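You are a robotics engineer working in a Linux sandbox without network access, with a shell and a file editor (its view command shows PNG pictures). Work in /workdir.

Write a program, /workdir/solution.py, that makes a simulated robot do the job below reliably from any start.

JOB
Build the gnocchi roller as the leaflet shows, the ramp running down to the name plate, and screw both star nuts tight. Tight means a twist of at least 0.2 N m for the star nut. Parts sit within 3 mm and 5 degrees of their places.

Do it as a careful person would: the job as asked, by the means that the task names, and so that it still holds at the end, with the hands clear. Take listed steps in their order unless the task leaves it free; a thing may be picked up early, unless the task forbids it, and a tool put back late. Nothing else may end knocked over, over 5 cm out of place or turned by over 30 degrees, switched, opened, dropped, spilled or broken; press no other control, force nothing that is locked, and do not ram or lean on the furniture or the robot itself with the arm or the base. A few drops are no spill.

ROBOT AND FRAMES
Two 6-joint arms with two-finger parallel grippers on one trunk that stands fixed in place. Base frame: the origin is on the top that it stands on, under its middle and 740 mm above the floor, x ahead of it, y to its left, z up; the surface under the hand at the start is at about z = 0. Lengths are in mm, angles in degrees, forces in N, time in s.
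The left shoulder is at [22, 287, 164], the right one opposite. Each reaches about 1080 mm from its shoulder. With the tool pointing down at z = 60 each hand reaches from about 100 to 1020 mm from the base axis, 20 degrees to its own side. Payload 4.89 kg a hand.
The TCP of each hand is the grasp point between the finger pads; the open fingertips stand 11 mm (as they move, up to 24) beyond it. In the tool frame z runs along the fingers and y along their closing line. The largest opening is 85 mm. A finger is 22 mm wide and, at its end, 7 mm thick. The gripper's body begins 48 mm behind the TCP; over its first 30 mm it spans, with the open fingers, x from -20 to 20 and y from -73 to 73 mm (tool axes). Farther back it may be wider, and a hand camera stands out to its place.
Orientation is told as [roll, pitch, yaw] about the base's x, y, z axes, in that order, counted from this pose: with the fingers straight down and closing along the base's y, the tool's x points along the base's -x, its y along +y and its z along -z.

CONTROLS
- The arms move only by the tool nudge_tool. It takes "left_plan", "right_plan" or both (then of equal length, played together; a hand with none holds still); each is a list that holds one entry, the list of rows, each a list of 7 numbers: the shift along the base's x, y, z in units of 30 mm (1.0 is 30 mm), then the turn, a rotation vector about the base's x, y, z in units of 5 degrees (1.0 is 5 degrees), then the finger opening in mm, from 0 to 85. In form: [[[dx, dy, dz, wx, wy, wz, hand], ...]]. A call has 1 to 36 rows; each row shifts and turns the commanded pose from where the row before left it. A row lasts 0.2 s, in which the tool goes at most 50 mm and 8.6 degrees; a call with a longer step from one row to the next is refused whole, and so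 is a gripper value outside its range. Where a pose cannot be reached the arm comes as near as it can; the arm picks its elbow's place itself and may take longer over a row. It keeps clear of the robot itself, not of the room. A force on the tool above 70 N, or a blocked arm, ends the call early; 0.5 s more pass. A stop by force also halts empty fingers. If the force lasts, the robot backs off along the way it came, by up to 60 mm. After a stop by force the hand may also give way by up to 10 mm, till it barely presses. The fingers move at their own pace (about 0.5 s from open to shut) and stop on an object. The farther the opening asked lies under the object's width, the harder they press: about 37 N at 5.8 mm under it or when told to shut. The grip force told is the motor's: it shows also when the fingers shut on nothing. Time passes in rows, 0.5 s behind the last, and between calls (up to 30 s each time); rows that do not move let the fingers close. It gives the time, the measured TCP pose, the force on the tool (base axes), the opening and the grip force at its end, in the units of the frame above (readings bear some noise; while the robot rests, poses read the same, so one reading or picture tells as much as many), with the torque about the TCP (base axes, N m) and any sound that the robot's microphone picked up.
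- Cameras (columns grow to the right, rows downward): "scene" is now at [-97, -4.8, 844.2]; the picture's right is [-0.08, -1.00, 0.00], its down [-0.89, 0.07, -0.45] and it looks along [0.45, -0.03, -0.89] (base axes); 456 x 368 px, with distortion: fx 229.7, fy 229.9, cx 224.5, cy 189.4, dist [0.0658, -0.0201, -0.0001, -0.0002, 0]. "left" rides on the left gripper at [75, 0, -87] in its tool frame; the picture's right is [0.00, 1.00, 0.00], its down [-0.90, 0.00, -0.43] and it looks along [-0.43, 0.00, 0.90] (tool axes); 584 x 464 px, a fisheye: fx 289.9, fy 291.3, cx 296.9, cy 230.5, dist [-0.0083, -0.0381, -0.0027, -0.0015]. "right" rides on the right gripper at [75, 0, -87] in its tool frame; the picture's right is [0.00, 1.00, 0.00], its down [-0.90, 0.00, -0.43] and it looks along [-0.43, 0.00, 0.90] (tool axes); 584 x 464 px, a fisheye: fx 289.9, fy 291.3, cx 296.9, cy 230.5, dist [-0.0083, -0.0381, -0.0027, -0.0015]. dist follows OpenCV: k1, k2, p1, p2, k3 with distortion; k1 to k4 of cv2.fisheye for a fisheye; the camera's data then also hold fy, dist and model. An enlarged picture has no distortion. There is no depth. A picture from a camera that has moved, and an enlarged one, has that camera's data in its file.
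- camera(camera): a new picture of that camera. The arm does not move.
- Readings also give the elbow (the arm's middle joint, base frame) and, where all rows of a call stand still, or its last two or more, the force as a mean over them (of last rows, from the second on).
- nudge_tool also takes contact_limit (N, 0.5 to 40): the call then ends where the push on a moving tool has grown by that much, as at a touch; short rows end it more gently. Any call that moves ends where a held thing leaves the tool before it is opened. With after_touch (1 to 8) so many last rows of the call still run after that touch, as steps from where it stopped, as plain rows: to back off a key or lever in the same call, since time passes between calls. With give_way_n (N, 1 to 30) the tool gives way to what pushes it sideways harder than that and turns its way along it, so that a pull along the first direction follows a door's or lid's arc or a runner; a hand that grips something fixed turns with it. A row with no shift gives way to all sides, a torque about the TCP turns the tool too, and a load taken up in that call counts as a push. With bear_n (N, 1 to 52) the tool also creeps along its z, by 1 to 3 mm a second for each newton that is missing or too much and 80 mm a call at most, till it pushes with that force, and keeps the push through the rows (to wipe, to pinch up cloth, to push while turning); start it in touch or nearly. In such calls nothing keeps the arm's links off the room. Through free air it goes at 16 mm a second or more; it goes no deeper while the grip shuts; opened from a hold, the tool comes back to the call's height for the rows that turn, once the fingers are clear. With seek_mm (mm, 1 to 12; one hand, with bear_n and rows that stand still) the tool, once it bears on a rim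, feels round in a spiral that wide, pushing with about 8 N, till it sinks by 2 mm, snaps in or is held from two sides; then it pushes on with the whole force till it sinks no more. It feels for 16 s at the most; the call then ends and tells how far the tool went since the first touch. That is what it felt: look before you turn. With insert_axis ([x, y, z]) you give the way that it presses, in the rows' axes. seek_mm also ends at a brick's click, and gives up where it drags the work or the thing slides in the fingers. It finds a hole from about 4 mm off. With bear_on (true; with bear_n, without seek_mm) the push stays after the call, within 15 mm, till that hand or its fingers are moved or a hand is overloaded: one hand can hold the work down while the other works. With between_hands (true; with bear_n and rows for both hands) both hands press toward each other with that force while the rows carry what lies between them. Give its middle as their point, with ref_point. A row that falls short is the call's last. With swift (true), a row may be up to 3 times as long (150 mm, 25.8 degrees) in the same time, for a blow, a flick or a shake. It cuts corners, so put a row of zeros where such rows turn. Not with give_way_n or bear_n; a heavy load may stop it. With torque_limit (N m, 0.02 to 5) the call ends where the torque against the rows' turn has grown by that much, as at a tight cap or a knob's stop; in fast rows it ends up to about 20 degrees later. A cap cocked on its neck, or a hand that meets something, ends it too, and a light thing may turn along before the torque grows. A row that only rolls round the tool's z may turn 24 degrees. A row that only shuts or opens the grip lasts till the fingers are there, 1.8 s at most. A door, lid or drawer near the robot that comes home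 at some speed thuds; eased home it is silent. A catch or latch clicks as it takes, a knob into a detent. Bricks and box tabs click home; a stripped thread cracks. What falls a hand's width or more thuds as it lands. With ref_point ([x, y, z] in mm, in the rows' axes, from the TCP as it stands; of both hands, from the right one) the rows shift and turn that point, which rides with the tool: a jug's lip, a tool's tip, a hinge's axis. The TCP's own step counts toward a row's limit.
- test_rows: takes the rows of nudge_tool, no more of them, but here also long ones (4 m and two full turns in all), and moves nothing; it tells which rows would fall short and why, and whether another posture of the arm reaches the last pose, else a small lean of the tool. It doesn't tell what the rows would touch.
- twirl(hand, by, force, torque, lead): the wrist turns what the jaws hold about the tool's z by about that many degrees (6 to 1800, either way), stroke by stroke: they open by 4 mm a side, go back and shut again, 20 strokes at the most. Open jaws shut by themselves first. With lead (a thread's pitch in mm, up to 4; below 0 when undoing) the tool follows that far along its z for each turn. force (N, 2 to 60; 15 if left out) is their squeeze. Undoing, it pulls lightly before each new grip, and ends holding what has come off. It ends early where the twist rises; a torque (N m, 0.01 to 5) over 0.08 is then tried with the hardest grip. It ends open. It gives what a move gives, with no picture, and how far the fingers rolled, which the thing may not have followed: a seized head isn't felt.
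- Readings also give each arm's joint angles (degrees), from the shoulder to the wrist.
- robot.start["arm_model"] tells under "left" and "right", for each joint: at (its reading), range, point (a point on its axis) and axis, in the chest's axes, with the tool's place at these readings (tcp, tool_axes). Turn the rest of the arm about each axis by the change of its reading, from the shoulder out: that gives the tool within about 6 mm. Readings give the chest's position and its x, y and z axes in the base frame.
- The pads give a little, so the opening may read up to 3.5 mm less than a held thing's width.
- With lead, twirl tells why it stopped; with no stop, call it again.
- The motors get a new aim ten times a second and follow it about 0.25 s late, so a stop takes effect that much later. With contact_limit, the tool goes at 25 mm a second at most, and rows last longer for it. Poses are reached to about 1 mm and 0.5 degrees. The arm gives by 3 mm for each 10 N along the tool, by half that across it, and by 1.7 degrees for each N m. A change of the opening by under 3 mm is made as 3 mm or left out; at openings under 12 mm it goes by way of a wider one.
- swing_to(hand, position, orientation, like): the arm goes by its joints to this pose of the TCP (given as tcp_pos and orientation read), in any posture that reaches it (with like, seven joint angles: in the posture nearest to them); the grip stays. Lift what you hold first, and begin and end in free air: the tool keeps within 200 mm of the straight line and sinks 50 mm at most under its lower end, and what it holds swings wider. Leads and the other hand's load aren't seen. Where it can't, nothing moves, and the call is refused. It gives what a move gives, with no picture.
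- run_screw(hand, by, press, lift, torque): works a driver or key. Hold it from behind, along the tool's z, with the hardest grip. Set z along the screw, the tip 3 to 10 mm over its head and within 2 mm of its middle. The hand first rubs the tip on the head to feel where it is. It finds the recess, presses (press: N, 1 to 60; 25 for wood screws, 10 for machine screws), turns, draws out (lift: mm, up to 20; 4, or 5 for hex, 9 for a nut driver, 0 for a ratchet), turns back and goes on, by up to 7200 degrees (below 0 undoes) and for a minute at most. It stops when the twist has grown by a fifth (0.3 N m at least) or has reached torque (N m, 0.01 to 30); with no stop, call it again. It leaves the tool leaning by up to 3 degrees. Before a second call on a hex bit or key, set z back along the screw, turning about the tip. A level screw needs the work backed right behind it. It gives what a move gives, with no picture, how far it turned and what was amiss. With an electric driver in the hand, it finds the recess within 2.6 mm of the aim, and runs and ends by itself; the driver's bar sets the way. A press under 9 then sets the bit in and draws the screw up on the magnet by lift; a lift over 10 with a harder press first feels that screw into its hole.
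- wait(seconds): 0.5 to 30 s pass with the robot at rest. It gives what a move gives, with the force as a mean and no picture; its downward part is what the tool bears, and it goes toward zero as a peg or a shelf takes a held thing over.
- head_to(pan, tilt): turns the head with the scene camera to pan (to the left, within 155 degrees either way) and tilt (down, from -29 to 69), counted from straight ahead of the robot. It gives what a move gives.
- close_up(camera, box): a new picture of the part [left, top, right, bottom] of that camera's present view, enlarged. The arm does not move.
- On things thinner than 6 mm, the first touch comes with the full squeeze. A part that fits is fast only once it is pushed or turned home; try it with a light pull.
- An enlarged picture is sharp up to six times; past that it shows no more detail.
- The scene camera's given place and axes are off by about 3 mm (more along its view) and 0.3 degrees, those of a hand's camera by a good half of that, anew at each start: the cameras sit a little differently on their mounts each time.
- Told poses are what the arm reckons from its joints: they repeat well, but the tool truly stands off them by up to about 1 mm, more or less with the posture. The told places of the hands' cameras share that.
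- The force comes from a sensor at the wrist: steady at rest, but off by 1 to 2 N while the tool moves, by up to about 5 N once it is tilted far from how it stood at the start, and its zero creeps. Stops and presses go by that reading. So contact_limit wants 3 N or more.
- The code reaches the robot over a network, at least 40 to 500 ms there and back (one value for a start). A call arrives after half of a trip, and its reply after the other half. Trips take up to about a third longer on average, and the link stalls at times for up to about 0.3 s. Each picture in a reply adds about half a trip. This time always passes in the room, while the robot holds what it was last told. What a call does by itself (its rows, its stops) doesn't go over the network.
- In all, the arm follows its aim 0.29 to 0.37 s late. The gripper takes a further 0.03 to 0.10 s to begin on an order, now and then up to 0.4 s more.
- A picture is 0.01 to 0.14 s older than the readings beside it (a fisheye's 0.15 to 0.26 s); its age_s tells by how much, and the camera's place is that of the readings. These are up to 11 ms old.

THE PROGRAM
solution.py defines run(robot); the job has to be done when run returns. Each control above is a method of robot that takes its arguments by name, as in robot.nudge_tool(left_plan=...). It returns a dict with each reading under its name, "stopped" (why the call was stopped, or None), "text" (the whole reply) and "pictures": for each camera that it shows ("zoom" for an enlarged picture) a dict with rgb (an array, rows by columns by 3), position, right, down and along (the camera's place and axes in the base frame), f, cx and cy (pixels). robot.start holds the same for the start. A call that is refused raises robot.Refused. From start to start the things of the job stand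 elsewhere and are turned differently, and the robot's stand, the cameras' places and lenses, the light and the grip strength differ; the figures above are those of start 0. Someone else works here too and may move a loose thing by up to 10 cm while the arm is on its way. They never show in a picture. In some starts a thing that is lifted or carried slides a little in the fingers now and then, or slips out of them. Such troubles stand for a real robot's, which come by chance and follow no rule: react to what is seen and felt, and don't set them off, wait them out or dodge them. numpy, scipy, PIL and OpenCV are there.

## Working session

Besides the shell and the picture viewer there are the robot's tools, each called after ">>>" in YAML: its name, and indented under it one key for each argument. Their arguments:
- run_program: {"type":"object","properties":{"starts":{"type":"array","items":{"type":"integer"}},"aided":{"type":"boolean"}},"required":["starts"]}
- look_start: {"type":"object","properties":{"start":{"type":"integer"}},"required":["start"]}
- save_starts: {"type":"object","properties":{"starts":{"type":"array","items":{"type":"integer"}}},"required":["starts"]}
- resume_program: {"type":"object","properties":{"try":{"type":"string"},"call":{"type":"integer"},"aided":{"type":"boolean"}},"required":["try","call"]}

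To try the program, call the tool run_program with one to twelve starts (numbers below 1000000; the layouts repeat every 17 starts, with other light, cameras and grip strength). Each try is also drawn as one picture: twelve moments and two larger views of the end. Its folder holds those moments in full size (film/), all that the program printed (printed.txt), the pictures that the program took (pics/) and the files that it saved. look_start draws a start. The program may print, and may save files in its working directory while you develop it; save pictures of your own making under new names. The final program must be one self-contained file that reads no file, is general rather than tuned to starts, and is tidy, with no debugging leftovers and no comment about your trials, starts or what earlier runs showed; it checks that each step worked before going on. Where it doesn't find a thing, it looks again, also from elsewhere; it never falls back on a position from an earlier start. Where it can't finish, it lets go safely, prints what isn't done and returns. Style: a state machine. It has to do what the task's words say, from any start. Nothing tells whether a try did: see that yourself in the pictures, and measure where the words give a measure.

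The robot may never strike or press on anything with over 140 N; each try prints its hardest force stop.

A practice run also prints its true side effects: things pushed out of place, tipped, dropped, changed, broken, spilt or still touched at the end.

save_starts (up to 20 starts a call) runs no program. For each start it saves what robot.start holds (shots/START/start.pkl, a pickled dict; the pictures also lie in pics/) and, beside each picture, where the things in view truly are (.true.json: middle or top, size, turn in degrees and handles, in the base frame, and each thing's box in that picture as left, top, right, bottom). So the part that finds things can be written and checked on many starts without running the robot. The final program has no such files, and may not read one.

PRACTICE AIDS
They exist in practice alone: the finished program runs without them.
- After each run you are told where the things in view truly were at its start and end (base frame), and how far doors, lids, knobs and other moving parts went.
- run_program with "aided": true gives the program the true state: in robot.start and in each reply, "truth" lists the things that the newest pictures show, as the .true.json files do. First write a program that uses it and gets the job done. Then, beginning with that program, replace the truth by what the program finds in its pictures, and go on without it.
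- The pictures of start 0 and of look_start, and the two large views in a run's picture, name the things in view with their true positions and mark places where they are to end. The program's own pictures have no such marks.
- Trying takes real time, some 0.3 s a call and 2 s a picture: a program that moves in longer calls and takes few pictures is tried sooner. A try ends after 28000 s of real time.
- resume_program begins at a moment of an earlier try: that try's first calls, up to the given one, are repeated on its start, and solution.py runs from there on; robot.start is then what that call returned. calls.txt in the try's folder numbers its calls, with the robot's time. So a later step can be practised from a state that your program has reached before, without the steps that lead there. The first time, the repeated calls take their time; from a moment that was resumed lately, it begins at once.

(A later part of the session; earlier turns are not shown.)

```bash
cd /workdir && cat src/c_arm.py src/e_hand.py src/f_kinds.py
```

```text
# ---------------------------------------------------------------- the robot's own shape

HANDS = ("left", "right")
DOWNWARD = rot_y(180)
WIDEST = 85.0
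CAMERA_PLACE = np.array([75.0, 0.0, -87.0])
CAMERA_TILT = 25.5
BALL = unit([way for way in itertools.product((-1, 0, 1), repeat=3) if any(way)])


def knuckle(gap):
    """Angle of a finger's inner link, and y and z of its far joint in the tool frame."""
    y = gap / 2 + 7.2
    angle = np.arcsin((y - 12.7) / 57.15)
    return angle, y, 57.15 * np.cos(angle) - 76.5


def fingertip(gap):
    """How far the fingertips stand beyond the TCP."""
    return knuckle(gap)[2] + 43.9


def link_outline(a, b, radius):
    points = np.r_[circle(radius, 8) + a, circle(radius, 8) + b]
    return points[ConvexHull(points).vertices]


@functools.cache
def gripper_shape(gap):
    """The gripper in the tool frame, at an opening in whole mm."""
    shape = Shape()
    angle, y, z = knuckle(gap)
    swing = np.radians(34.8) - angle
    upper, lower = (30.6 + 31.5 * np.cos(swing), -83 + 31.5 * np.sin(swing)), (y + 16.5, z - 6)
    for place in (SIDEWAYS, rot_z(180) @ SIDEWAYS):
        shape.prism(rectangle(3.5, 18.75) + [gap / 2 + 3.5, z + 25.15], -11, 11, "black", place)
        shape.prism(rectangle(3, 18.5) + [gap / 2 + 10, z + 19], -8.5, 8.5, "black", place)
        for a, b, half in (((y, z), lower, 15), ((12.7, -76.5), (y, z), 19.5), (upper, lower, 15),
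                           ((30.6, -83), upper, 7)):
            shape.prism(link_outline(a, b, 6.6), -half, half, "black", place)
    shape.prism(np.array([(-37, -103), (37, -103), (41, -78), (17, -48), (-17, -48), (-41, -78.0)]),
                -19, 19, "black", SIDEWAYS)
    shape.prism(circle(38, 12), -160, -95, "black")
    shape.prism(rectangle(13, 16) + [-43, 0], -120, -82, "black")
    shape.in_view = Hulls(shape.hulls.solids)
    shape.prism(rectangle(13, 13), -26, 0, "black", shift(*CAMERA_PLACE) @ rot_y(-CAMERA_TILT))
    shape.prism(rectangle(22, 6) + [-32, 0], -18, -6, "black", shift(*CAMERA_PLACE) @ rot_y(-CAMERA_TILT))
    shape.finish(spacing=5.0, skin_spacing=7.0)
    return shape


def straight(start, end, step, step_angle, long_way=False):
    """Tool poses along a straight move, both ends included."""
    swing = rotvec(aligning(start[:3, 2], end[:3, 2]))
    spin = rotvec(inv(turn(swing) @ start) @ end)[2]
    spin -= 360 * np.sign(spin) * long_way
    count = int(max(np.linalg.norm(end[:3, 3] - start[:3, 3]) / step,
                    np.hypot(np.linalg.norm(swing), spin) / step_angle)) + 1
    shares = np.linspace(0, 1, count + 1)[:, None]
    poses = np.tile(np.eye(4), (count + 1, 1, 1))
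    poses[:, :3, :3] = (Rotation.from_rotvec(shares * swing, degrees=True).as_matrix() @ start[:3, :3]
                        @ Rotation.from_rotvec(shares * UP * spin, degrees=True).as_matrix())
    poses[:, :3, 3] = start[:3, 3] + shares * (end[:3, 3] - start[:3, 3])
    return poses


class Arm:
    """Where an arm's links lie for a pose of its tool, in the posture that the arm starts in."""

    wrist, hand = 100.0, 242.0

    def __init__(self, model, chest):
        points = np.array(model["point"]) + chest
        across = np.array(model["axis"][1])
        self.root = points[0]
        self.upper, self.fore = (np.linalg.norm(np.cross(points[b] - points[a], across)) for a, b in ((1, 3), (3, 4)))
        self.offset = (points[6] - points[0]) @ across
        self.ranges = np.array(model["range"])

    def posture(self, poses):
        """For each tool pose: the leeway to the arm's limits (1 is ample, 0 none), the wrist's roll, and the
        links as (from, to, radius)."""
        along = poses[:, :3, 2]
        centre = poses[:, :3, 3] - self.hand * along
        out = centre - self.root
        flat = np.hypot(out[:, 0], out[:, 1])
        bearing = np.arctan2(out[:, 1], out[:, 0]) - np.arcsin(np.clip(self.offset / flat, -1, 1))
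        ahead = np.c_[np.cos(bearing), np.sin(bearing), 0 * bearing]
        across = np.cross(UP, ahead)
        stub = unit(np.cross(along, across))
        wrist = centre - self.wrist * stub
        x, z = np.einsum("ij,ij->i", wrist - self.root, ahead), wrist[:, 2] - self.root[2]
        span = np.hypot(x, z)
        bend = np.arccos(np.clip((span ** 2 - self.upper ** 2 - self.fore ** 2) / (2 * self.upper * self.fore), -1, 1))
        lean = np.arctan2(x, z) - np.arctan2(self.fore * np.sin(bend), self.upper + self.fore * np.cos(bend))
        pitch = np.degrees(lean + bend - np.arctan2(-stub[:, 2], np.einsum("ij,ij->i", stub, ahead)))
        roll = np.degrees(np.arctan2(np.einsum("ij,ij->i", poses[:, :3, 0], np.cross(along, stub)),
                                     -np.einsum("ij,ij->i", poses[:, :3, 0], stub)))
        leeway = np.minimum((flat - abs(self.offset)) / 40, (1 - np.abs(np.einsum("ij,ij->i", along, across))) / 0.07)
        lean_angle, bend_angle = np.degrees([lean, bend])
        for joint, angle, spare in ((1, lean_angle, 20), (3, bend_angle, 12), (4, pitch, 10), (6, roll, 12)):
            low, high = self.ranges[joint]
            leeway = np.minimum(leeway, np.minimum(angle - low, high - angle) / spare)
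        side = np.sign(self.offset) * across
        root = np.tile(self.root, (len(poses), 1))
        elbow = root + self.upper * (np.sin(lean)[:, None] * ahead + np.cos(lean)[:, None] * UP)
        links = [(root + 38 * side, root + 158 * side, 60), (root + 138 * side, elbow + 138 * side, 50),
                 (elbow + 27 * side, elbow + 147 * side, 56), (elbow + 7 * side, wrist - 127 * side, 40),
                 (wrist - 147 * side, wrist, 42), (wrist - 10 * stub, centre, 42),
                 (centre - 20 * along, centre + 70 * along, 42)]
        return leeway, roll, links

    def balls(self, poses):
        """Leeway, roll, and the links as rows of balls: centres (pose, ball, 3) and radii."""
        leeway, roll, links = self.posture(poses)
        centres, radii = [], []
        for a, b, radius in links:
            count = int(np.linalg.norm(b[0] - a[0]) / 25) + 2
            centres.append(a[:, None] + np.linspace(0, 1, count)[:, None] * (b - a)[:, None])
            radii += [radius] * count
        return leeway, roll, np.concatenate(centres, 1), np.array(radii, float)

    def sweep(self, start, end, step, step_angle):
        """Tool poses along a straight move, rolling the way round that the wrist allows."""
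        poses = straight(start, end, step, step_angle)
        if np.abs(np.diff(self.posture(poses)[1])).max() > 180:
            return straight(start, end, step, step_angle, long_way=True)
        return poses


# ---------------------------------------------------------------- moving and looking

ROW_STEP, ROW_ANGLE = 35.0, 7.0
PARKS = {"left": shift(290, 210, 620) @ DOWNWARD, "right": shift(290, -210, 620) @ DOWNWARD}


class Setback(Exception):
    """Something did not go as meant."""


def rows_through(poses, opening):
    return [[*map(float, np.r_[(b[:3, 3] - a[:3, 3]) / 30, rotvec(b @ inv(a)) / 5]), float(opening)]
            for a, b in zip(poses, poses[1:])]


class Hand:
    """One arm with its gripper and its camera."""

    def __init__(self, body, name):
        self.body, self.name, self.opening = body, name, WIDEST
        start = body.robot.start
        self.arm = Arm(start["arm_model"][name], np.array(start["chest position"]))
        self.read(start)
        self.camera = Camera(body.robot, name)
        self.mount = inv(self.pose) @ camera_pose(self.camera.lens)
        self.trail = []      # the way that it has come through free air since it was parked
        self.shunned = []    # poses at which something has gone wrong in the present step

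    def read(self, reply):
        self.pose = shift(*reply[self.name + "_tcp_pos"])
        self.pose[:3, :3] = Rotation.from_euler("xyz", reply[self.name + "_orientation"], degrees=True).as_matrix()
        self.pose = self.pose @ DOWNWARD
        self.gap = reply[self.name + "_finger_gap"]

    @property
    def shape(self):
        return gripper_shape(int(np.clip(round(self.gap), 0, WIDEST)))

    def sweep(self, stops, step=ROW_STEP, step_angle=ROW_ANGLE):
        return np.array([pose for a, b in zip(stops, stops[1:]) for pose in self.arm.sweep(a, b, step, step_angle)[1:]])

    def follow(self, poses, **options):
        """Takes the tool through these poses, one to a row, and lets it come to rest.
        Returns why it stopped early, or None."""
        for first in range(0, len(poses), 32):
            piece = [*straight(self.pose, poses[first], 45, 8), *poses[first + 1:first + 32]]
            rows = rows_through(piece + piece[-1:] * 2, self.opening)
            stopped = self.body.call("nudge_tool", **{self.name + "_plan": [rows]}, **options)["stopped"]
            distance, angle = between(self.pose, piece[-1])
            if stopped or distance > 8 or angle > 3:
                return stopped or "the arm fell short"
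        return None

    def move(self, target, step=ROW_STEP, **options):
        """A straight move that has to arrive."""
        stopped = self.follow(straight(self.pose, target, step, ROW_ANGLE)[1:], **options)
        if stopped:
            raise Setback(stopped)

    def feel(self, target, force, step=2.5):
        """A slow straight move that ends at a touch. Returns why it stopped early, or None."""
        return self.follow(straight(self.pose, target, step, ROW_ANGLE)[1:], contact_limit=force)

    def travel(self, stops):
        """A move through free air, by way of these poses."""
        poses = [self.pose, *self.sweep([self.pose, *stops])]
        stopped = self.follow(poses[1:])
        self.trail += poses[:np.argmin([sum(between(pose, self.pose)) for pose in poses])] + [self.pose]
        if stopped:
            raise Setback(stopped)

    def reaches(self, stops):
        """Whether the robot itself says that the hand can go by way of these poses."""
        poses = self.sweep([self.pose, *stops], 200, 45)
        rows = rows_through([self.pose, *poses[::-(len(poses) // 36 + 1)][::-1]], 60)
        try:
            reply = self.body.robot.test_rows(**{self.name + "_plan": [rows]})
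        except self.body.robot.Refused:
            return False
        return "short" not in reply["text"]

    def grip(self, opening):
        self.opening = float(np.clip(opening, 0, WIDEST))
        self.follow([self.pose])

    def settle(self, target, within):
        """Closes in on a pose till the measured pose agrees with it."""
        for _ in range(4):
            if max(between(self.pose, target)) > within:
                self.move(target, step=10)

    def look(self, points, margin=10.0, tiles=1):
        """An enlarged view of the region of these points, made of tiles x tiles pictures."""
        eye = self.pose @ self.mount
        pixels, lens = self.camera.pixels(eye, points), self.camera.lens
        scale = lens["f"] / np.linalg.norm(points - eye[:3, 3], axis=1).mean()
        half = np.clip(np.ptp(pixels, axis=0).max() / 2 + margin * scale, 50, 170)
        centre = np.array([lens["cx"], lens["cy"]])
        middle = ((pixels.min(0) + pixels.max(0)) / 2).clip(centre - 215 + half, centre + 215 - half)
        size = min(half, 1.15 * half / tiles)
        middles = middle + list(itertools.product(np.linspace(size - half, half - size, tiles), repeat=2))
        view = self.camera.zoom(np.c_[middles - size, middles + size])
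        view.mask([apply(self.pose, solid.corners) for solid in self.shape.in_view.solids], 1.5)
        return view


class Body:
    """The robot: its two hands and its head."""

    def __init__(self, robot):
        self.robot = robot
        self.hands = [Hand(self, name) for name in HANDS]
        self.camera = Camera(robot, "scene")
        self.eye = None

    def call(self, control, **arguments):
        reply = getattr(self.robot, control)(**arguments)
        for hand in self.hands:
            hand.read(reply)
        return reply

    def face_table(self):
        self.call("head_to", pan=0, tilt=62)
        self.eye = camera_pose(self.robot.camera(camera="scene")["pictures"]["scene"])

    def survey(self):
        """The head's view of the table."""
        tile = level(rectangle(158, 200), 0)
        tiles = [self.camera.pixels(self.eye, tile + [x, y, 0]) for x in (370, 85, 655) for y in (0, -370, 370)]
        view = self.camera.zoom([np.r_[corners.min(0), corners.max(0)] for corners in tiles])
        for hand in self.hands:
            view.mask([apply(hand.pose, solid.corners) for solid in hand.shape.in_view.solids], 8)
            view.mask([np.r_[a + radius * BALL, b + radius * BALL]
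                       for a, b, radius in hand.arm.posture(hand.pose[None])[2]], 10)
        view.mask([solid.corners for solid in MAST.shape.hulls.solids], 8)
        return view


# ---------------------------------------------------------------- how things lie, are held and are set in

Grasp = collections.namedtuple("Grasp", "pose point width cost final")


def grasps(point, closing, approach, width, depth, leans, cost=0.0, final=True):
    """Tool poses that pinch a point along `closing`, with the fingertips `depth` beyond it. The tool comes
    along `approach`, leant about the closing line. Only final grasps are used to set the part in."""
    found = []
    for lean, side in itertools.product(leans, (1, -1)):
        pose = np.eye(4)
        pose[:3, 1] = side * unit(closing)
        pose[:3, 2] = apply(turn(unit(closing) * lean), unit(approach))
        pose[:3, 0] = np.cross(pose[:3, 1], pose[:3, 2])
        pose[:3, 3] = point + pose[:3, 2] * (depth - fingertip(width))
        found.append(Grasp(pose, np.array(point, float), width, cost, final))
    return found


def leans(most, step=15):
    return range(-most, most + 1, step)


def both_ways(*angles):
    return [sign * angle for angle in angles for sign in (1, -1)]


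def round_grasps(point, width, depth, angles, step=6, **options):
    """Grasps from all sides of an upright round piece."""
    return [grasp for angle in range(0, 180, step) for grasp in grasps(
        point, rot_z(angle)[:3, 0], -UP, width, depth, angles, **options)]


def barrel_grasps(x, step, angles, depths):
    """Grasps from all sides of a roller; deep ones at right angles to its axle are the best."""
    return [grasp for spin, lean, depth in itertools.product(range(0, 360, step), angles, depths) for grasp in grasps(
        (x, 0, 0), rot_x(spin)[:3, 1], rot_x(spin)[:3, 2], 35.4, depth, [lean], abs(lean) / 15 + (8 - depth) / 2)]


@dataclass(eq=False)
class Kind:
    """A sort of thing."""
    name: str
    shape: Shape
    colour: str
    rests: tuple = ([np.eye(4)],)       # the ways it can lie, in ranks from the commonest on
    stands: tuple = (np.eye(4),)        # the ways to put it down from which it can be set in
    lays: tuple = ()                    # ways to put it down that lead toward those
    likenesses: tuple = (np.eye(4),)    # the turns that leave it looking the same
    grasps: tuple = ()
    entry: float = 0.0                  # how far it is lowered into its place
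    sink: float = 0.0                   # how far its pegs go into holes when it is upright
    axis: np.ndarray = None             # the axis that it may turn about in its place
    seats: tuple = ()                   # a board's holders for parts

    def __post_init__(self):
        self.key = self.shape.skin_points[self.shape.skin_colours == self.colour].mean(0)
        self.spread = 6 + 0.3 * self.shape.radius

    def rests_to(self, rank):
        return list(itertools.chain(*self.rests[:rank]))

    def tumbles(self):
        """Tilts of all sorts, as a part may have after a fall."""
        spacing = np.clip(1000 / self.shape.radius, 14, 20)
        ups = []
        for tilt in np.arange(spacing, 180, spacing):
            for bearing in np.linspace(0, 360, int(360 * np.sin(np.radians(tilt)) / spacing) + 1, endpoint=False):
                up = (rot_z(bearing) @ rot_x(tilt))[:3, 2]
                if not ups or max(np.max(ups @ like[:3, :3] @ up) for like in self.likenesses) < np.cos(
                        np.radians(0.7 * spacing)):
                    ups.append(up)
        return [aligning(up, UP) for up in ups]

    def apart(self, a, b):
        """How far two poses are apart, as the largest shift of a corner."""
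        corners = self.shape.corners
        return min(np.linalg.norm(apply(a @ like, corners) - apply(b, corners), axis=1).max()
                   for like in self.likenesses)

    def nearest(self, pose, other):
        """Of the poses that look like this one, the nearest to another."""
        return pose @ max(self.likenesses, key=lambda like: np.sum((pose @ like)[:3, :3] * other[:3, :3]))

    def offset(self, pose, place):
        """How a pose is off a place: sideways, upward, and by what angle."""
        error = inv(place) @ self.nearest(pose, place)
        angle = np.linalg.norm(rotvec(error))
        if self.axis is not None:
            angle = angle_between(error[:3, :3] @ self.axis, self.axis)
        return np.hypot(*error[:2, 3]), error[2, 3], angle


X, Y = np.eye(3)[:2]
HALF_TURNS = [np.eye(4), rot_z(180)]
BASE = Kind("base", base_shape(), "teal")
LEAFLET = Kind("leaflet", leaflet_shape(), "paper")
MAST = Kind("mast", mast_shape(), "black")
RAMP = Kind("ramp", ramp_shape(), "wood", entry=12, sink=12,
            rests=[[np.eye(4), rot_y(27), rot_y(-27)], [rot_y(90), rot_y(-90)], [rot_x(163.4), rot_x(-90)]],
            stands=[rot_y(angle) for angle in both_ways(27, 45)], lays=[rot_x(-90)],
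            grasps=grasps((0, 6, 15), X, -UP, 54, 6, leans(45))
            + grasps((0, 12, 19), X, -UP, 54, 4, leans(45), cost=1)
            + grasps((0, 6, 15), X, UP, 54, 6, leans(120), final=False)
            + grasps((17, 47, 18), UP, -X, 36, 3, leans(30), final=False)
            + grasps((-17, 47, 18), UP, X, 36, 3, leans(30), final=False))
FRAME = Kind("side frame", frame_shape(), "cream", likenesses=HALF_TURNS, entry=101,
             rests=[[np.eye(4)], [rot_y(90)], [rot_x(94.7), rot_x(180)]], lays=[rot_y(90), rot_x(94.7)],
             grasps=grasps((0, 0, 65), X, -UP, 16, 12, leans(45))
             + grasps((0, 0, 72), Y, -UP, 78.2, -2, both_ways(35, 45, 55), cost=3)
             + grasps((0, 0, 40), X, UP, 16, 8, leans(135), final=False))
PLAIN_ROLLER = Kind("plain roller", roller_shape(crank=False), "wood", entry=38, axis=X,
                    grasps=barrel_grasps(0, 10, leans(36, 18), [8]),
                    likenesses=[half @ rot_x(angle) for half in HALF_TURNS for angle in range(0, 360, 10)])
CRANK_DOWN = [rot_x(-78), rot_x(78)]
CRANK_ROLLER = Kind("crank roller", roller_shape(crank=True), "wood", entry=38, axis=X,
                    grasps=barrel_grasps(12, 5, leans(18, 9), [8, 5]), rests=[CRANK_DOWN], stands=CRANK_DOWN)
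HOPPER = Kind("hopper", hopper_shape(), "teal", likenesses=HALF_TURNS, entry=16,
              rests=[[np.eye(4)], [rot_x(108)], [rot_x(180)]], lays=[rot_x(108)],
              grasps=grasps((0, 0, 20), Y, -UP, 36.8, 9, leans(45))
              + grasps((0, 0, 24), X, -UP, 50.8, 4, leans(60), cost=2, final=False)
              + grasps((43, 0, 2.5), X, UP, 41.9, 4, leans(45), cost=2, final=False))
NUT = Kind("star nut", nut_shape(), "black", entry=11, axis=UP,
           likenesses=[rot_z(angle) for angle in range(0, 360, 60)],
           rests=[[np.eye(4)], [rot_x(tilt) @ rot_z(spin) for tilt in (79, 90, 104, 118) for spin in (0, 30)],
                  [rot_x(180)]],
           lays=[rot_x(79) @ rot_z(angle) for angle in (0, 30)],
           grasps=round_grasps((0, 0, 35), 26.2, 3.5, [0], step=15)
           + round_grasps((0, 0, 35), 26.2, 3, both_ways(20, 35, 45, 53, 60), final=False)
           + round_grasps((0, 0, 13), 15, 2.5, both_ways(90, 105, 120, 135), final=False))
PUSHER = Kind("dough pusher", pusher_shape(), "brown", likenesses=HALF_TURNS, entry=29,
              rests=[[np.eye(4)], [rot_x(77), rot_y(77), rot_x(109), rot_y(123)], [rot_x(180)]],
              lays=[rot_x(77), rot_y(77)],
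              grasps=grasps((0, 0, 31.4), Y, -UP, 39.6, 4.5, leans(30))
              + round_grasps((0, 0, 52), 24, 7, leans(60), step=90, cost=3)
              + round_grasps((0, 0, 52), 24, 7, leans(60), cost=4, final=False)
              + grasps((0, 0, 14), X, -UP, 42, 3, both_ways(90, 105, 120, 135), cost=1, final=False)
              + grasps((0, 0, 14), Y, -UP, 28, 3, both_ways(90, 105, 120, 135), cost=1, final=False))
PEGS = (-75, 70), (-5, 70)
FRAME_BOARD = Kind("side frame board", board_shape(PEGS), "board", likenesses=HALF_TURNS,
                   seats=[(RAMP, shift(70, 60, BOARD_TOP) @ rot_z(180))]
                   + [(FRAME, shift(*peg, BOARD_TOP)) for peg in PEGS])
ROLLER_BOARD = Kind("roller board", board_shape(), "board", likenesses=HALF_TURNS,
                    seats=[(CRANK_ROLLER, shift(5, -20, 34) @ rot_z(90) @ rot_x(-78)),
                           (PLAIN_ROLLER, shift(-70, 40, 34) @ rot_z(90))])

Step = collections.namedtuple("Step", "name kind place spins", defaults=[(0,)])

# The leaflet's steps, with each part's place on the base. The crank is on the right, seen from the name plate,
# and may stand at any of its spins.
STEPS = [
    Step("ramp", RAMP, shift(0, -20, BASE_TOP)),
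    Step("first side frame", FRAME, shift(-ROD_X, ROD_Y, BASE_TOP)),
    Step("second side frame", FRAME, shift(ROD_X, ROD_Y, BASE_TOP)),
    Step("plain roller", PLAIN_ROLLER, shift(0, ROD_Y + SLOT_Y, 85)),
    Step("crank roller", CRANK_ROLLER, shift(0, ROD_Y - SLOT_Y, 85), leans(70, 10)),
    Step("hopper", HOPPER, shift(0, ROD_Y, 105)),
    Step("first star nut", NUT, shift(-ROD_X, ROD_Y, 110)),
    Step("second star nut", NUT, shift(ROD_X, ROD_Y, 110)),
    Step("dough pusher", PUSHER, shift(0, ROD_Y, 110)),
]
```

```bash
cd /workdir && cat src/g_world.py; cat dev/dbg.py dev/log.py dev/lg.sh dev/t_plan.py
```

```text
# ---------------------------------------------------------------- what stands where

FOUND, SURE, PLAIN = 0.5, 0.66, 0.8
FINE = (2, 1.2, 0.8, 0.6)
UNSEEN = Sighting(None, 0.0, 0.0, 0.0)


class Thing:
    """Its pose is None while it is not known to lie anywhere. Clarity is how well the head last saw it,
    handled how often it has been picked up."""

    def __init__(self, kind, pose=None):
        self.kind, self.shape, self.pose, self.clarity = kind, kind.shape, pose, 0.0
        self.handled = 0

    @property
    def hulls(self):
        return self.shape.hulls.moved(self.pose)

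    @property
    def corners(self):
        return apply(self.pose, self.shape.corners)

    @property
    def middle(self):
        return apply(self.pose, self.shape.middle)

    def put(self, pose):
        self.pose = pose if self.pose is None else self.kind.nearest(pose, self.pose)


def merit(sighting):
    return sighting.merit


class Relief:
    """The heights of things over the table, each top widened by a margin or, if that is below 0, narrowed."""

    cell = 2.0

    def __init__(self, hulls, margin, floor=0.0):
        self.size = int(2 * TABLE_REACH / self.cell)
        self.heights = np.full((self.size, self.size), floor, np.float32)
        for corners in sorted((solid.corners for solid in hulls.solids), key=lambda c: c[:, 2].max()):
            if corners[:, 2].max() < 180:
                cv2.fillConvexPoly(self.heights, cv2.convexHull(self.cells(corners)), float(corners[:, 2].max()))
        width = 2 * round(abs(margin) / self.cell) + 1
        self.heights = (cv2.dilate if margin > 0 else cv2.erode)(self.heights, np.ones((width, width)))

    def cells(self, points):
        cells = (points[..., :2] - TABLE_MIDDLE[:2] + TABLE_REACH) / self.cell + 0.5
        return cells.astype(np.int32).clip(0, self.size - 1)

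    def under(self, points):
        cells = self.cells(points)
        return self.heights[cells[..., 1], cells[..., 0]]


class World:
    """The base carries the parts that are mounted; the list of parts holds the loose ones."""

    def __init__(self):
        self.base, self.leaflet = Thing(BASE), Thing(LEAFLET)
        self.boards = [Thing(FRAME_BOARD), Thing(ROLLER_BOARD)]
        self.parts = [Thing(step.kind) for step in STEPS]
        self.mast = Thing(MAST, np.eye(4))

    def standing(self, *without):
        things = [self.base, self.leaflet, *self.boards, *self.parts, self.mast]
        return [thing for thing in things if thing.pose is not None and thing not in without]

    def loose(self, *without):
        return [part for part in self.standing(*without) if part in self.parts]

    def hulls(self, *without):
        return sum((thing.hulls for thing in self.standing(*without)), Hulls())

    def top(self, *without):
        """The height of the tallest thing but the leaflet."""
        things = self.standing(self.leaflet, self.mast, *without)
        return max([ROD_TOP] + [apply(thing.pose, thing.shape.points)[:, 2].max() for thing in things])

    def in_the_way(self, step):
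        """The loose parts of other kinds that lie under a step's part when that is in its place, or in its swing."""
        place, shape = self.base.pose @ step.place, step.kind.shape
        cover = cKDTree(apply(place, shape.points)[:, :2])
        swing = sum((shape.hulls.moved(place @ rot_x(spin)) for spin in step.spins), Hulls())
        others = {part: apply(part.pose, part.shape.points) for part in self.loose() if part.kind is not step.kind}
        return [part for part, points in others.items()
                if cover.query(points[:, :2])[0].min() < 8 or swing.distance(points).min() < 6]

    def mount(self, part):
        self.parts.remove(part)
        self.base.shape = self.base.shape.carrying(part.shape, inv(self.base.pose) @ part.pose)

    def relief(self, thing):
        """What the thing may lie on; till the boards are found, a part is taken to lie on one."""
        if thing not in self.parts:
            return Relief(Hulls(), 0)
        floor = BOARD_TOP * any(board.pose is None for board in self.boards)
        return Relief(self.hulls(thing, *self.loose()), -4, floor)

    def likely_spots(self, thing, view, middle=TABLE_MIDDLE, reach=TABLE_REACH, count=4):
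        """Places where the picture shows the thing's colour and no known thing accounts for it."""
        shape, colour = thing.shape, thing.kind.colour
        coloured = shape.skin_points[shape.skin_colours == colour]
        extent = np.sqrt(np.sort(coloured.var(0))[1:].mean())
        step = float(np.clip(extent / 5, 2.5, 8))
        points = middle * [1, 1, 0] + lattice(reach, reach, step)
        points[:, 2] = self.relief(thing).under(points) + np.abs(coloured[:, 2]).mean()
        view = view.without([part.corners for part in self.loose(thing)])
        paint = np.float32(view.pick(view.paints[colour], view.project(points)) * view.shows(points))
        for other in self.standing(thing):
            showing = np.flatnonzero(paint > 0.1)
            behind = unit(points[showing] - view.eye) * 250 * (other.kind.colour in (colour, "paper"))
            paint[showing] *= ~other.hulls.hides(points[showing] + behind, view.eye, 3.0)
        side = int(np.sqrt(len(points)))
        paint = cv2.GaussianBlur(paint.reshape(side, side), (0, 0), 0.8 * extent / step,
                                 borderType=cv2.BORDER_CONSTANT)
        spots = []
        while len(spots) < count and paint.max() > 0.1:
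            row, column = np.unravel_index(paint.argmax(), paint.shape)
            spots.append(points[row * side + column])
            cv2.circle(paint, (int(column), int(row)), int(1.5 * extent / step + 2), 0, -1)
        return spots

    def search(self, thing, view, spots, rests):
        """The best sighting of a thing near any of these spots, lying in any of these ways."""
        kind, shape = thing.kind, thing.shape
        others, relief = self.hulls(thing), self.relief(thing)
        view = view.without([part.corners for part in self.loose(thing)])
        step = float(np.clip(shape.radius / 18, 2.5, 8))
        feet = np.r_[some(shape.corners, 40), some(shape.skin_points, 60)]
        candidates = []
        for spot, rest in itertools.product(spots, rests):
            upright = rest[2, 2] > 0.999
            period = 360 / sum(like[2, 2] > 0.999 for like in kind.likenesses) if upright else 360
            shifts = spot + lattice(kind.spread, kind.spread, step)
            for yaw in np.arange(0, max(period, 60), np.clip(110 * step / shape.radius, 4, 15)):
                pose = rot_z(yaw) @ rest @ shift(*-kind.key)
                low = apply(pose, feet)
                shifts[:, 2] = (relief.under(low + shifts[:, None]) - low[:, 2]).max(1) - kind.sink * upright
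                merits = rate_shifts(shape, pose, shifts, view, others, step)
                candidates.append((merits.max(), shift(*shifts[merits.argmax()]) @ pose, upright))
        tried, best = [], UNSEEN
        for _, pose, upright in sorted(candidates, key=lambda candidate: -candidate[0])[:120]:
            if len(tried) < 10 and all(kind.apart(pose, other) > 2.5 * step for other in tried):
                tried.append(pose)
                tilt = 0.5 if upright else 6.0
                sighting = fit(shape, pose, view, others, [6, 6, 4 if thing.handled else 1.5, tilt, tilt, 8],
                               reaches=(1.5 * step, step, 2, 1.2, 0.8))
                sunk = np.mean(others.distance(apply(sighting.pose, shape.skin_points)) < -4)
                if sighting.merit > best.merit and (sunk < 0.06 or thing not in self.parts):
                    best = sighting
        return best

    def track(self, thing, view):
        """A sighting of a thing at its last place. Edges that run side by side are easily taken for each
        other, so a fit that leaves doubt is begun again from the likeliest shifts."""
        shape, others, pose, slack = thing.shape, self.hulls(thing), levelled(thing.pose), [4, 4, 0.5, 0.2, 0.2, 2]
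        if thing in self.parts:
            tilt = 1.5 if thing.pose[2, 2] > 0.999 else 6.0
            pose, slack = thing.pose, [5, 5, 1.5, tilt, tilt, 5]
        best, shifts = fit(shape, pose, view, others, slack), lattice(12, 12, 1.5)
        for yaw in (0, 1.2, -1.2):
            if best.merit < PLAIN and best.seen > 0.05:
                turned = shift(*thing.middle) @ rot_z(yaw) @ shift(*-thing.middle) @ pose
                merits = rate_shifts(shape, turned, shifts, view, others, 1.5)
                for _ in range(2):
                    start = shifts[merits.argmax()]
                    merits[np.linalg.norm(shifts - start, axis=1) < 3.1] = 0
                    best = max(best, fit(shape, shift(*start) @ turned, view, others, slack, reaches=FINE), key=merit)
        return best

    def locate(self, thing, view):
        """A sighting of a thing at or near its last place, however it lies."""
        seen, spots = self.track(thing, view), [apply(thing.pose, thing.kind.key)]
        if seen.merit < (0.75 if thing in self.parts else FOUND):
            spots += self.likely_spots(thing, view, spots[0], 45.0, 1) if thing in self.parts else []
            found = self.search(thing, view, spots, thing.kind.rests_to(3))
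            seen = found if found.merit > seen.merit + 0.03 else seen
        return self.or_fallen(seen, thing, view, spots) if seen.merit < 0.75 else seen

    def or_fallen(self, seen, thing, view, spots):
        """This sighting, or a clearly better one of a part that has been handled and now lies askew."""
        found = self.search(thing, view, spots, thing.kind.tumbles) if thing.handled else UNSEEN
        return found if found.merit > max(0.6, seen.merit + 0.04) else seen

    def pick_out(self, thing, view, poses, slack):
        """The best sighting of a thing that should be close to one of these poses."""
        others = self.hulls(thing)
        poses = sorted(poses, key=lambda pose: -judge(thing.shape, pose, view, others).merit)
        return max((fit(thing.shape, pose, view, others, slack) for pose in poses[:3]), key=merit)

    def find(self, thing, view, ranks=2):
        """Searches at the thing's last place and round it, then on the boards, then all over the table."""
        areas = [(board.pose[:3, 3], 200.0, 3) for board in self.boards if board.pose is not None]
        areas = areas * (thing in self.parts) + [(TABLE_MIDDLE, TABLE_REACH, 4)]
        best, rests = UNSEEN, thing.kind.rests_to(ranks)
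        if thing.pose is not None:
            best = self.search(thing, view, [apply(thing.pose, thing.kind.key)], rests)
            areas.insert(0, (thing.pose[:3, 3], 140.0 + thing.kind.spread, 2))
        for area in areas:
            if best.merit < SURE:
                best = max(best, self.search(thing, view, self.likely_spots(thing, view, *area), rests), key=merit)
        if best.merit < SURE and thing.handled:
            return self.or_fallen(best, thing, view, self.likely_spots(thing, view, count=2))
        return self.along_card(best.pose, view) if thing is self.leaflet and best.pose is not None else best

    def along_card(self, pose, view):
        """The leaflet's ruled lines pass for its ends: of all shifts along it, the one that explains most wins."""
        others = self.hulls(self.leaflet)
        fits = [fit(LEAFLET.shape, levelled(pose @ shift(x)), view, others, [6, 6, 1, 0.3, 0.3, 3], reaches=(9, 5, 2))
                for x in leans(240)]
        best = max(fits, key=lambda sighting: sighting.match ** 2 * sighting.seen)
        return fit(LEAFLET.shape, levelled(best.pose), view, others, [4, 4, 0.5, 0.2, 0.2, 2])

    def find_board(self, board, view):
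        """A board is looked for under the first part that it holds."""
        kind, seat = board.kind.seats[0]
        anchor = max([self.search(part, view, self.likely_spots(part, view, count=5), [turn(rotvec(seat))])
                      for part in self.parts if part.kind is kind] + [UNSEEN], key=merit)
        if anchor.merit > FOUND:
            board.pose = levelled(anchor.pose @ inv(seat))
            seen = self.locate(board, view)
            if seen.merit < 0.35:
                seen = self.search(board, view, anchor.pose[:3, 3] + lattice(90, 90, 90), board.kind.rests[0])
            if seen.merit > 0.35:
                board.put(seen.pose)

    def find_landmarks(self, view):
        for thing in (self.leaflet, self.base):
            if thing.pose is None:
                self.note(thing, self.find(thing, view))

    def take_stock(self, view, ranks=2):
        """Finds what the view shows of all that has no known place: first on the boards' holders, then anywhere."""
        self.find_landmarks(view)
        for board in self.boards:
            if board.pose is None:
                self.find_board(board, view)
            for (kind, seat), part in itertools.product(board.kind.seats, self.parts):
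                if part.kind is kind and part.pose is None and board.pose is not None:
                    self.note(part, self.search(part, view, [apply(board.pose @ seat, kind.key)], kind.rests[0]))
        for part in sorted(self.parts, key=lambda part: -part.shape.radius):
            if part.pose is None:
                self.note(part, self.find(part, view, ranks))

    def note(self, thing, seen):
        if seen.merit > FOUND:
            thing.put(seen.pose)
            thing.clarity = seen.merit

    def review(self, view):
        """Checks all things against the head's view, and searches for those that have moved."""
        doubtful = []
        for thing in self.standing(self.mast):
            seen = self.track(thing, view)
            if seen.merit < max(0.35, 0.8 * thing.clarity):
                doubtful.append((thing, seen))
            elif np.linalg.norm((apply(seen.pose, thing.shape.corners) - thing.corners)[:, :2], axis=1).max() > 8:
                self.note(thing, seen)
            else:
                thing.clarity = seen.merit
        for thing, seen in doubtful:
            found = self.find(thing, view, ranks=3)
            if found.merit > max(FOUND, seen.merit + 0.1):
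                self.note(thing, found)
            elif seen.merit > 0.4 or seen.seen < 0.25:
                thing.clarity = seen.merit
            elif thing not in (self.leaflet, *self.boards):
                thing.pose = None
        self.take_stock(view, ranks=3 if doubtful else 2)


import pickle
np.set_printoptions(precision=2,suppress=True,linewidth=200)
def draw(view,items,others=Hulls()):
    im=view.rgb[:,:,::-1].copy(); im[view.open==0]=im[view.open==0]//4*3+np.array([40,0,0],np.uint8)
    for shape,pose,*txt in items:
        idx=edges_in_view(shape,pose,view,others)
        for q in view.project(apply(pose,shape.edge_points[idx])): cv2.circle(im,tuple((q*16).astype(int)),6,(255,0,255),-1,cv2.LINE_AA,4)
        if txt: cv2.putText(im,txt[0],tuple(view.project(pose[None,:3,3])[0].clip(10,view.size-30).astype(int)),0,0.5,(0,255,255),1)
    return im


import traceback, time as _time, os
_L=open('log.txt','w',buffering=1); _J=[None]; _T=[0.0]; _N=[0]; _TRUTH={}
def log(*a): print(*a,file=_L)
def f1(v): return '['+' '.join('%.1f'%x for x in np.ravel(v))+']'
def ps(p): return 'None' if p is None else '%s tilt%.0f yaw%.0f'%(f1(p[:3,3]),angle_between(p[:3,2],UP),heading(p[:2,0]))
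def shot(tag,view,items,others=Hulls()):
    _N[0]+=1; cv2.imwrite('d%03d_%s.jpg'%(_N[0],tag.replace(' ','')),draw(view,items,others),[1,88]); return 'd%03d'%_N[0]
def wrapm(cls,name):
    def deco(f):
        old=getattr(cls,name); setattr(cls,name,lambda self,*a,**k: f(old,self,*a,**k))
    return deco
@wrapm(Body,'call')
def _(old,s,control,**k):
    r=old(s,control,**k); _T[0]=r['time']
    extra={a:b for a,b in r.items() if not a.startswith(('left_','right_','chest','head')) and a not in('text','truth','pictures','time','stopped') and 'joints allow' not in a and not a.startswith('stopped')}
    if r['stopped'] or extra:
        h=_J[0].hand
        log('    !',control,(r['stopped'] or '').replace('the force on the tool changed by as much as was asked','touch').replace('stopped in ','').split(';')[0][:90],extra or '',*((f1(h.pose[:3,3]),'F',f1(r[h.name+'_wrist_force']),'T',r[h.name+'_torque'],'gap',h.gap) if h else ()))
    return r
for _s in State:
    if _s.value:
        def _mk(s):
            @wrapm(Job,s.value)
            def _(old,j):
                _J[0]=j; log('%s t=%.0f cpu=%.0f wall=%s call~%d %s'%(s.name,_T[0],_time.process_time(),_time.strftime('%H:%M:%S'),_C[0],j.steps[0].name if j.steps else ''))
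                pickle.dump(snapshot(j,s),open('snap%04d.pkl'%_C[0],'wb'))
                try: return old(j)
                except Setback as e: log('  SETBACK',e); raise
                except Exception: log(traceback.format_exc()); raise
                finally:
                    if s.name=='CALIBRATE': log('  corr',*[f1(untwist(c.correction)*[1,1,1,10,10,10]) for c in(j.body.camera,*[h.camera for h in j.body.hands])],'base',ps(j.world.base.pose))
                    if s.name=='GRASP': log('  gap',j.hand.gap)
        _mk(_s)
_C=[0]; _M=[]; _S=[None]; _RESUME=None; _HOOK=None
class Counting:
    def __init__(s,robot,start): s.r,s.start,s.Refused=robot,start,robot.Refused
    def __getattr__(s,n):
        def call(**k):
            _C[0]+=1; return getattr(s.r,n)(**k)
        return call
def snapshot(j,state):
    w=j.world; p=j.plan; ix=lambda t: w.parts.index(t) if t in w.parts else None
    return dict(things=[(t.kind.name,t.pose,t.clarity) for t in(w.base,w.leaflet,*w.boards,*w.parts)],handled=[t.handled for t in w.parts],mounted=list(_M),steps=len(j.steps),
        cams=[(c.correction,c.table_tint) for c in(j.body.camera,*[h.camera for h in j.body.hands])],hands=[(h.pose,h.gap,h.opening) for h in j.body.hands],eye=j.body.eye,trails=[(h.trail,h.shunned) for h in j.body.hands],
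        hand=j.hand and j.hand.name,part=ix(j.part),plan=p and (p.cost,p.hand.name,ix(p.part),tuple(p.grasp),p.place,p.opening,p.release),purpose=j.purpose.name,state=state.name,call=_C[0],start=_S[0],
        plain={k:v for k,v in vars(j).items() if k not in('robot','body','world','steps','hand','part','plan','purpose')},hold=j.hold)
def restore(robot,s):
    st=dict(s['start']); st['pictures']={k:dict(p,rgb=np.zeros(p['rgb'],np.uint8)) for k,p in st['pictures'].items()}
    j=Job(Counting(robot,st)); w=j.world; KN={k.name:k for k in globals().values() if isinstance(k,Kind)}; _C[0]=s['call']; _S[0]=s['start']
    w.parts=[Thing(KN[n]) for n,p,c in s['things'][4:]]
    for t,(n,p,c) in zip((w.base,w.leaflet,*w.boards,*w.parts),s['things']): t.pose,t.clarity=p,c
    for t,h in zip(w.parts,s['handled']): t.handled=h
    for n,p in s['mounted']: w.base.shape=w.base.shape.carrying(KN[n].shape,p); _M.append((n,p))
    j.steps=STEPS[len(STEPS)-s['steps']:]; H={h.name:h for h in j.body.hands}
    for c,(a,b) in zip((j.body.camera,*[h.camera for h in j.body.hands]),s['cams']): c.correction,c.table_tint=a,b
    for h,(a,b,c) in zip(j.body.hands,s['hands']): h.pose,h.gap,h.opening=a,b,c
    for h,t in zip(j.body.hands,s.get("trails",())): h.trail,h.shunned=t
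    j.body.eye=s['eye']; j.hand=H.get(s['hand']); j.part=None if s['part'] is None else w.parts[s['part']]; j.purpose=Purpose[s['purpose']]; vars(j).update(s['plain'])
    p=s['plan']
    if p: j.plan=Plan(p[0],H[p[1]],None if p[2] is None else w.parts[p[2]],Grasp(*p[3]),*p[4:])
    return j
def run(robot):
    if _RESUME:
        import base64,zlib
        s=pickle.loads(zlib.decompress(base64.b64decode(_RESUME))); j=restore(robot,s); first=[State[s['state']]]; real=j.start
        if _HOOK: first[0]=_HOOK(j) or first[0]
        j.start=lambda: first.pop() if first else real()
        return j.run()
    _S[0]={k:v for k,v in robot.start.items() if k!='pictures'}; _S[0]['pictures']={k:dict(p,rgb=p['rgb'].shape) for k,p in robot.start['pictures'].items()}
    Job(Counting(robot,robot.start)).run()
@wrapm(World,'mount')
def _(old,w,t):
    _M.append((t.kind.name,inv(w.base.pose)@t.pose)); old(w,t)
@wrapm(Job,'adopt')
def _(old,j,p,pu):
    old(j,p,pu); G=p.part.pose@p.grasp.pose; T=p.place@p.grasp.pose
    log('  plan',pu.name,p.hand.name,'c%.1f'%p.cost,'w',p.grasp.width,'open',p.opening,p.release,'lean %.0f>%.0f'%(angle_between(G[:3,2],-UP),angle_between(T[:3,2],-UP)),'from',ps(p.part.pose),'to',ps(p.place))
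_V=[None]
@wrapm(Camera,'zoom')
def _(old,c,boxes):
    _V[0]=old(c,boxes); return _V[0]
def scene_shot(w,v,tag):
    n=shot(tag,v,[(t.shape,t.pose,'%s %.2f'%(t.kind.name,t.clarity)) for t in w.standing(w.mast)])
    log('  ',n,'missing',[t.kind.name for t in(w.base,w.leaflet,*w.boards,*w.parts) if t.pose is None])
@wrapm(World,'take_stock')
def _(old,w,v,**k):
    old(w,v,**k); scene_shot(w,v,'stock')
@wrapm(World,'note')
def _(old,w,t,s):
    if s.pose is not None and(t.pose is None or t.kind.apart(t.pose,s.pose)>6): log('   note',t.kind.name,ps(s.pose),'m%.2f'%s.merit,'' if t.pose is None else 'moved %.0f'%t.kind.apart(t.pose,s.pose))
    old(w,t,s)
@wrapm(Job,'expect')
def _(old,j,t,v,*a):
    p=t.pose
    try: old(j,t,v,*a)
    finally:
        o=j.world.hulls(t); s=judge(t.shape,t.pose,v,o)
        log('   see',shot('see'+t.kind.name[:5],v,[(t.shape,t.pose)],o),t.kind.name,'d',f1(np.r_[(t.pose-p)[:3,3],rotvec(t.pose@inv(p))]),'m%.2f e%.2f c%.2f s%.2f'%(s.merit,s.edges,s.colour,s.seen))
@wrapm(Job,'measure_hold')
def _(old,j,v):
    h=j.hold; old(j,v); s=judge(j.part.shape,j.part.pose,v,Hulls()); m=j.part.shape.middle
    log('   hold',shot('hold',v,[(j.part.shape,j.part.pose)]),f1(np.r_[apply(j.hold,m)-apply(h,m),rotvec(j.hold@inv(h))]),'m%.2f e%.2f c%.2f s%.2f'%(s.merit,s.edges,s.colour,s.seen),'gap',j.hand.gap)
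@wrapm(Job,'sight_seat')
def _(old,j):
    b=j.world.base; p=b.pose; g=old(j); o=j.world.hulls(b); s=judge(b.shape,b.pose,_V[0],o)
    log('   base',shot('base',_V[0],[(b.shape,b.pose)],o),f1(untwist(inv(p)@b.pose)),'m%.2f s%.2f'%(s.merit,s.seen),'to go',f1(np.r_[(g-j.hand.pose)[:3,3],rotvec(g@inv(j.hand.pose))])); j._goal=g
    return g
@wrapm(Job,'sight_seated')
def _(old,j):
    b=j.world.base; p=b.pose; r=old(j); o=j.world.hulls(j.part); s=judge(j.part.shape,j.part.pose,_V[0],o)
    log('   seated',shot('seated',_V[0],[(j.part.shape,j.part.pose)],o),r,'off',f1(j.offset(j.part)),'m%.2f s%.2f'%(s.merit,s.seen),'base',f1(untwist(inv(p)@b.pose)))
    return r
@wrapm(Hand,'feel')
def _(old,h,target,force,**k):
    r=old(h,target,force,**k)
    if r: log('    feel short by',f1((h.pose-target)[:3,3]))
    return r
@wrapm(Hand,'reaches')
def _(old,h,stops):
    r=old(h,stops)
    if not r: log('    unreachable',h.name,ps(stops[-1]))
    return r
#!/bin/bash
# lg.sh run from-pattern count
sed -e "s/{'stopped in row.*} \[/[/" -e 's/the force on the tool changed by as much as was asked[^[]*/touch /' /workdir/runs/$1/log.txt | grep -v "missing \[\]" | sed -n "/$2/,\$p" | head -n ${3:-40} | cut -c1-190
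exec(open('/workdir/dev/common.py').read())
TR=pickle.load(open('/workdir/dev/layouts.pkl','rb'))
class Stub:
    class Refused(Exception): pass
    def __init__(s,n): s.start=pickle.load(open('/workdir/shots/%s/start.pkl'%n,'rb'))
    def test_rows(s,**k):
        rows=np.array(list(k.values())[0][0]); s.most=max(getattr(s,'most',0),len(rows)); return {'text':'every row is in reach'}
def setup(d):
    j=Job(Stub(d.split('start')[1])); w=j.world; j.calibrated=True
    for h in j.body.hands: h.pose=PARKS[h.name]
    for n,p in TR[d]:
        t=next(t for t in [w.base,w.leaflet,*w.boards,*w.parts] if t.kind is KIND[n] and t.pose is None); t.pose=p
    return j,w
lean=lambda T: round(angle_between(T[:3,2],-UP))
if __name__=='__main__':
  for d in sorted(TR):
    if len(sys.argv)>1 and d.split('start')[1] not in sys.argv[1:]: continue
    j,w=setup(d); print('==',d[-7:]); tries=0
    while j.steps:
        t0=time.time()
        p,pu=j.best_plan(j.body.hands); final=pu is Purpose.MOUNT
        if not p or tries>3:
            print('  !! no plan',j.step.name,[(c.pose[:3,3],angle_between(c.pose[:3,2],UP)) for c in j.candidates()]); c=j.candidates()[0]; c.pose=w.base.pose@j.step.place; w.mount(c); j.steps.pop(0); tries=0; continue
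        r=Room(w,p.hand,p.part,1.0); G=p.part.pose@p.grasp.pose; T=p.place@p.grasp.pose; ag,roll=r.arm_gaps(np.array([G,T])); ag=np.minimum(ag,r.arm_gaps(backed(np.array([G,T]),50))[0])
        rt=r.route(G,T,inv(p.grasp.pose))
        print('  %-8s %s %s c%.1f lean %d>%d open %d/%d fc %.1f/%.1f arm %d/%d roll %d>%d z%s %.1fs'%(p.part.kind.name[:8],pu.name[:2],p.hand.name[0],p.cost-pu.value*(1+p.part.handled),lean(G),lean(T),p.opening-p.grasp.width,p.release-p.grasp.width,r.fingers(G,p.grasp.width).cost,r.fingers(T,p.grasp.width).cost,*ag.clip(-99,99),*roll,[int(q[2,3]-G[2,3]) for q in rt[:-1:2]],time.time()-t0),flush=True)
        p.part.pose=p.place; tries+=1; p.part.handled+=1
        if pu is Purpose.SHIFT and p.part.kind is NUT and abs(p.place[2,2])<0.01: p.part.pose=lifted(p.place@shift(z=28)@rot_x(-11)@shift(z=-28),0)
        if final: w.mount(p.part); j.steps.pop(0); tries=0
```

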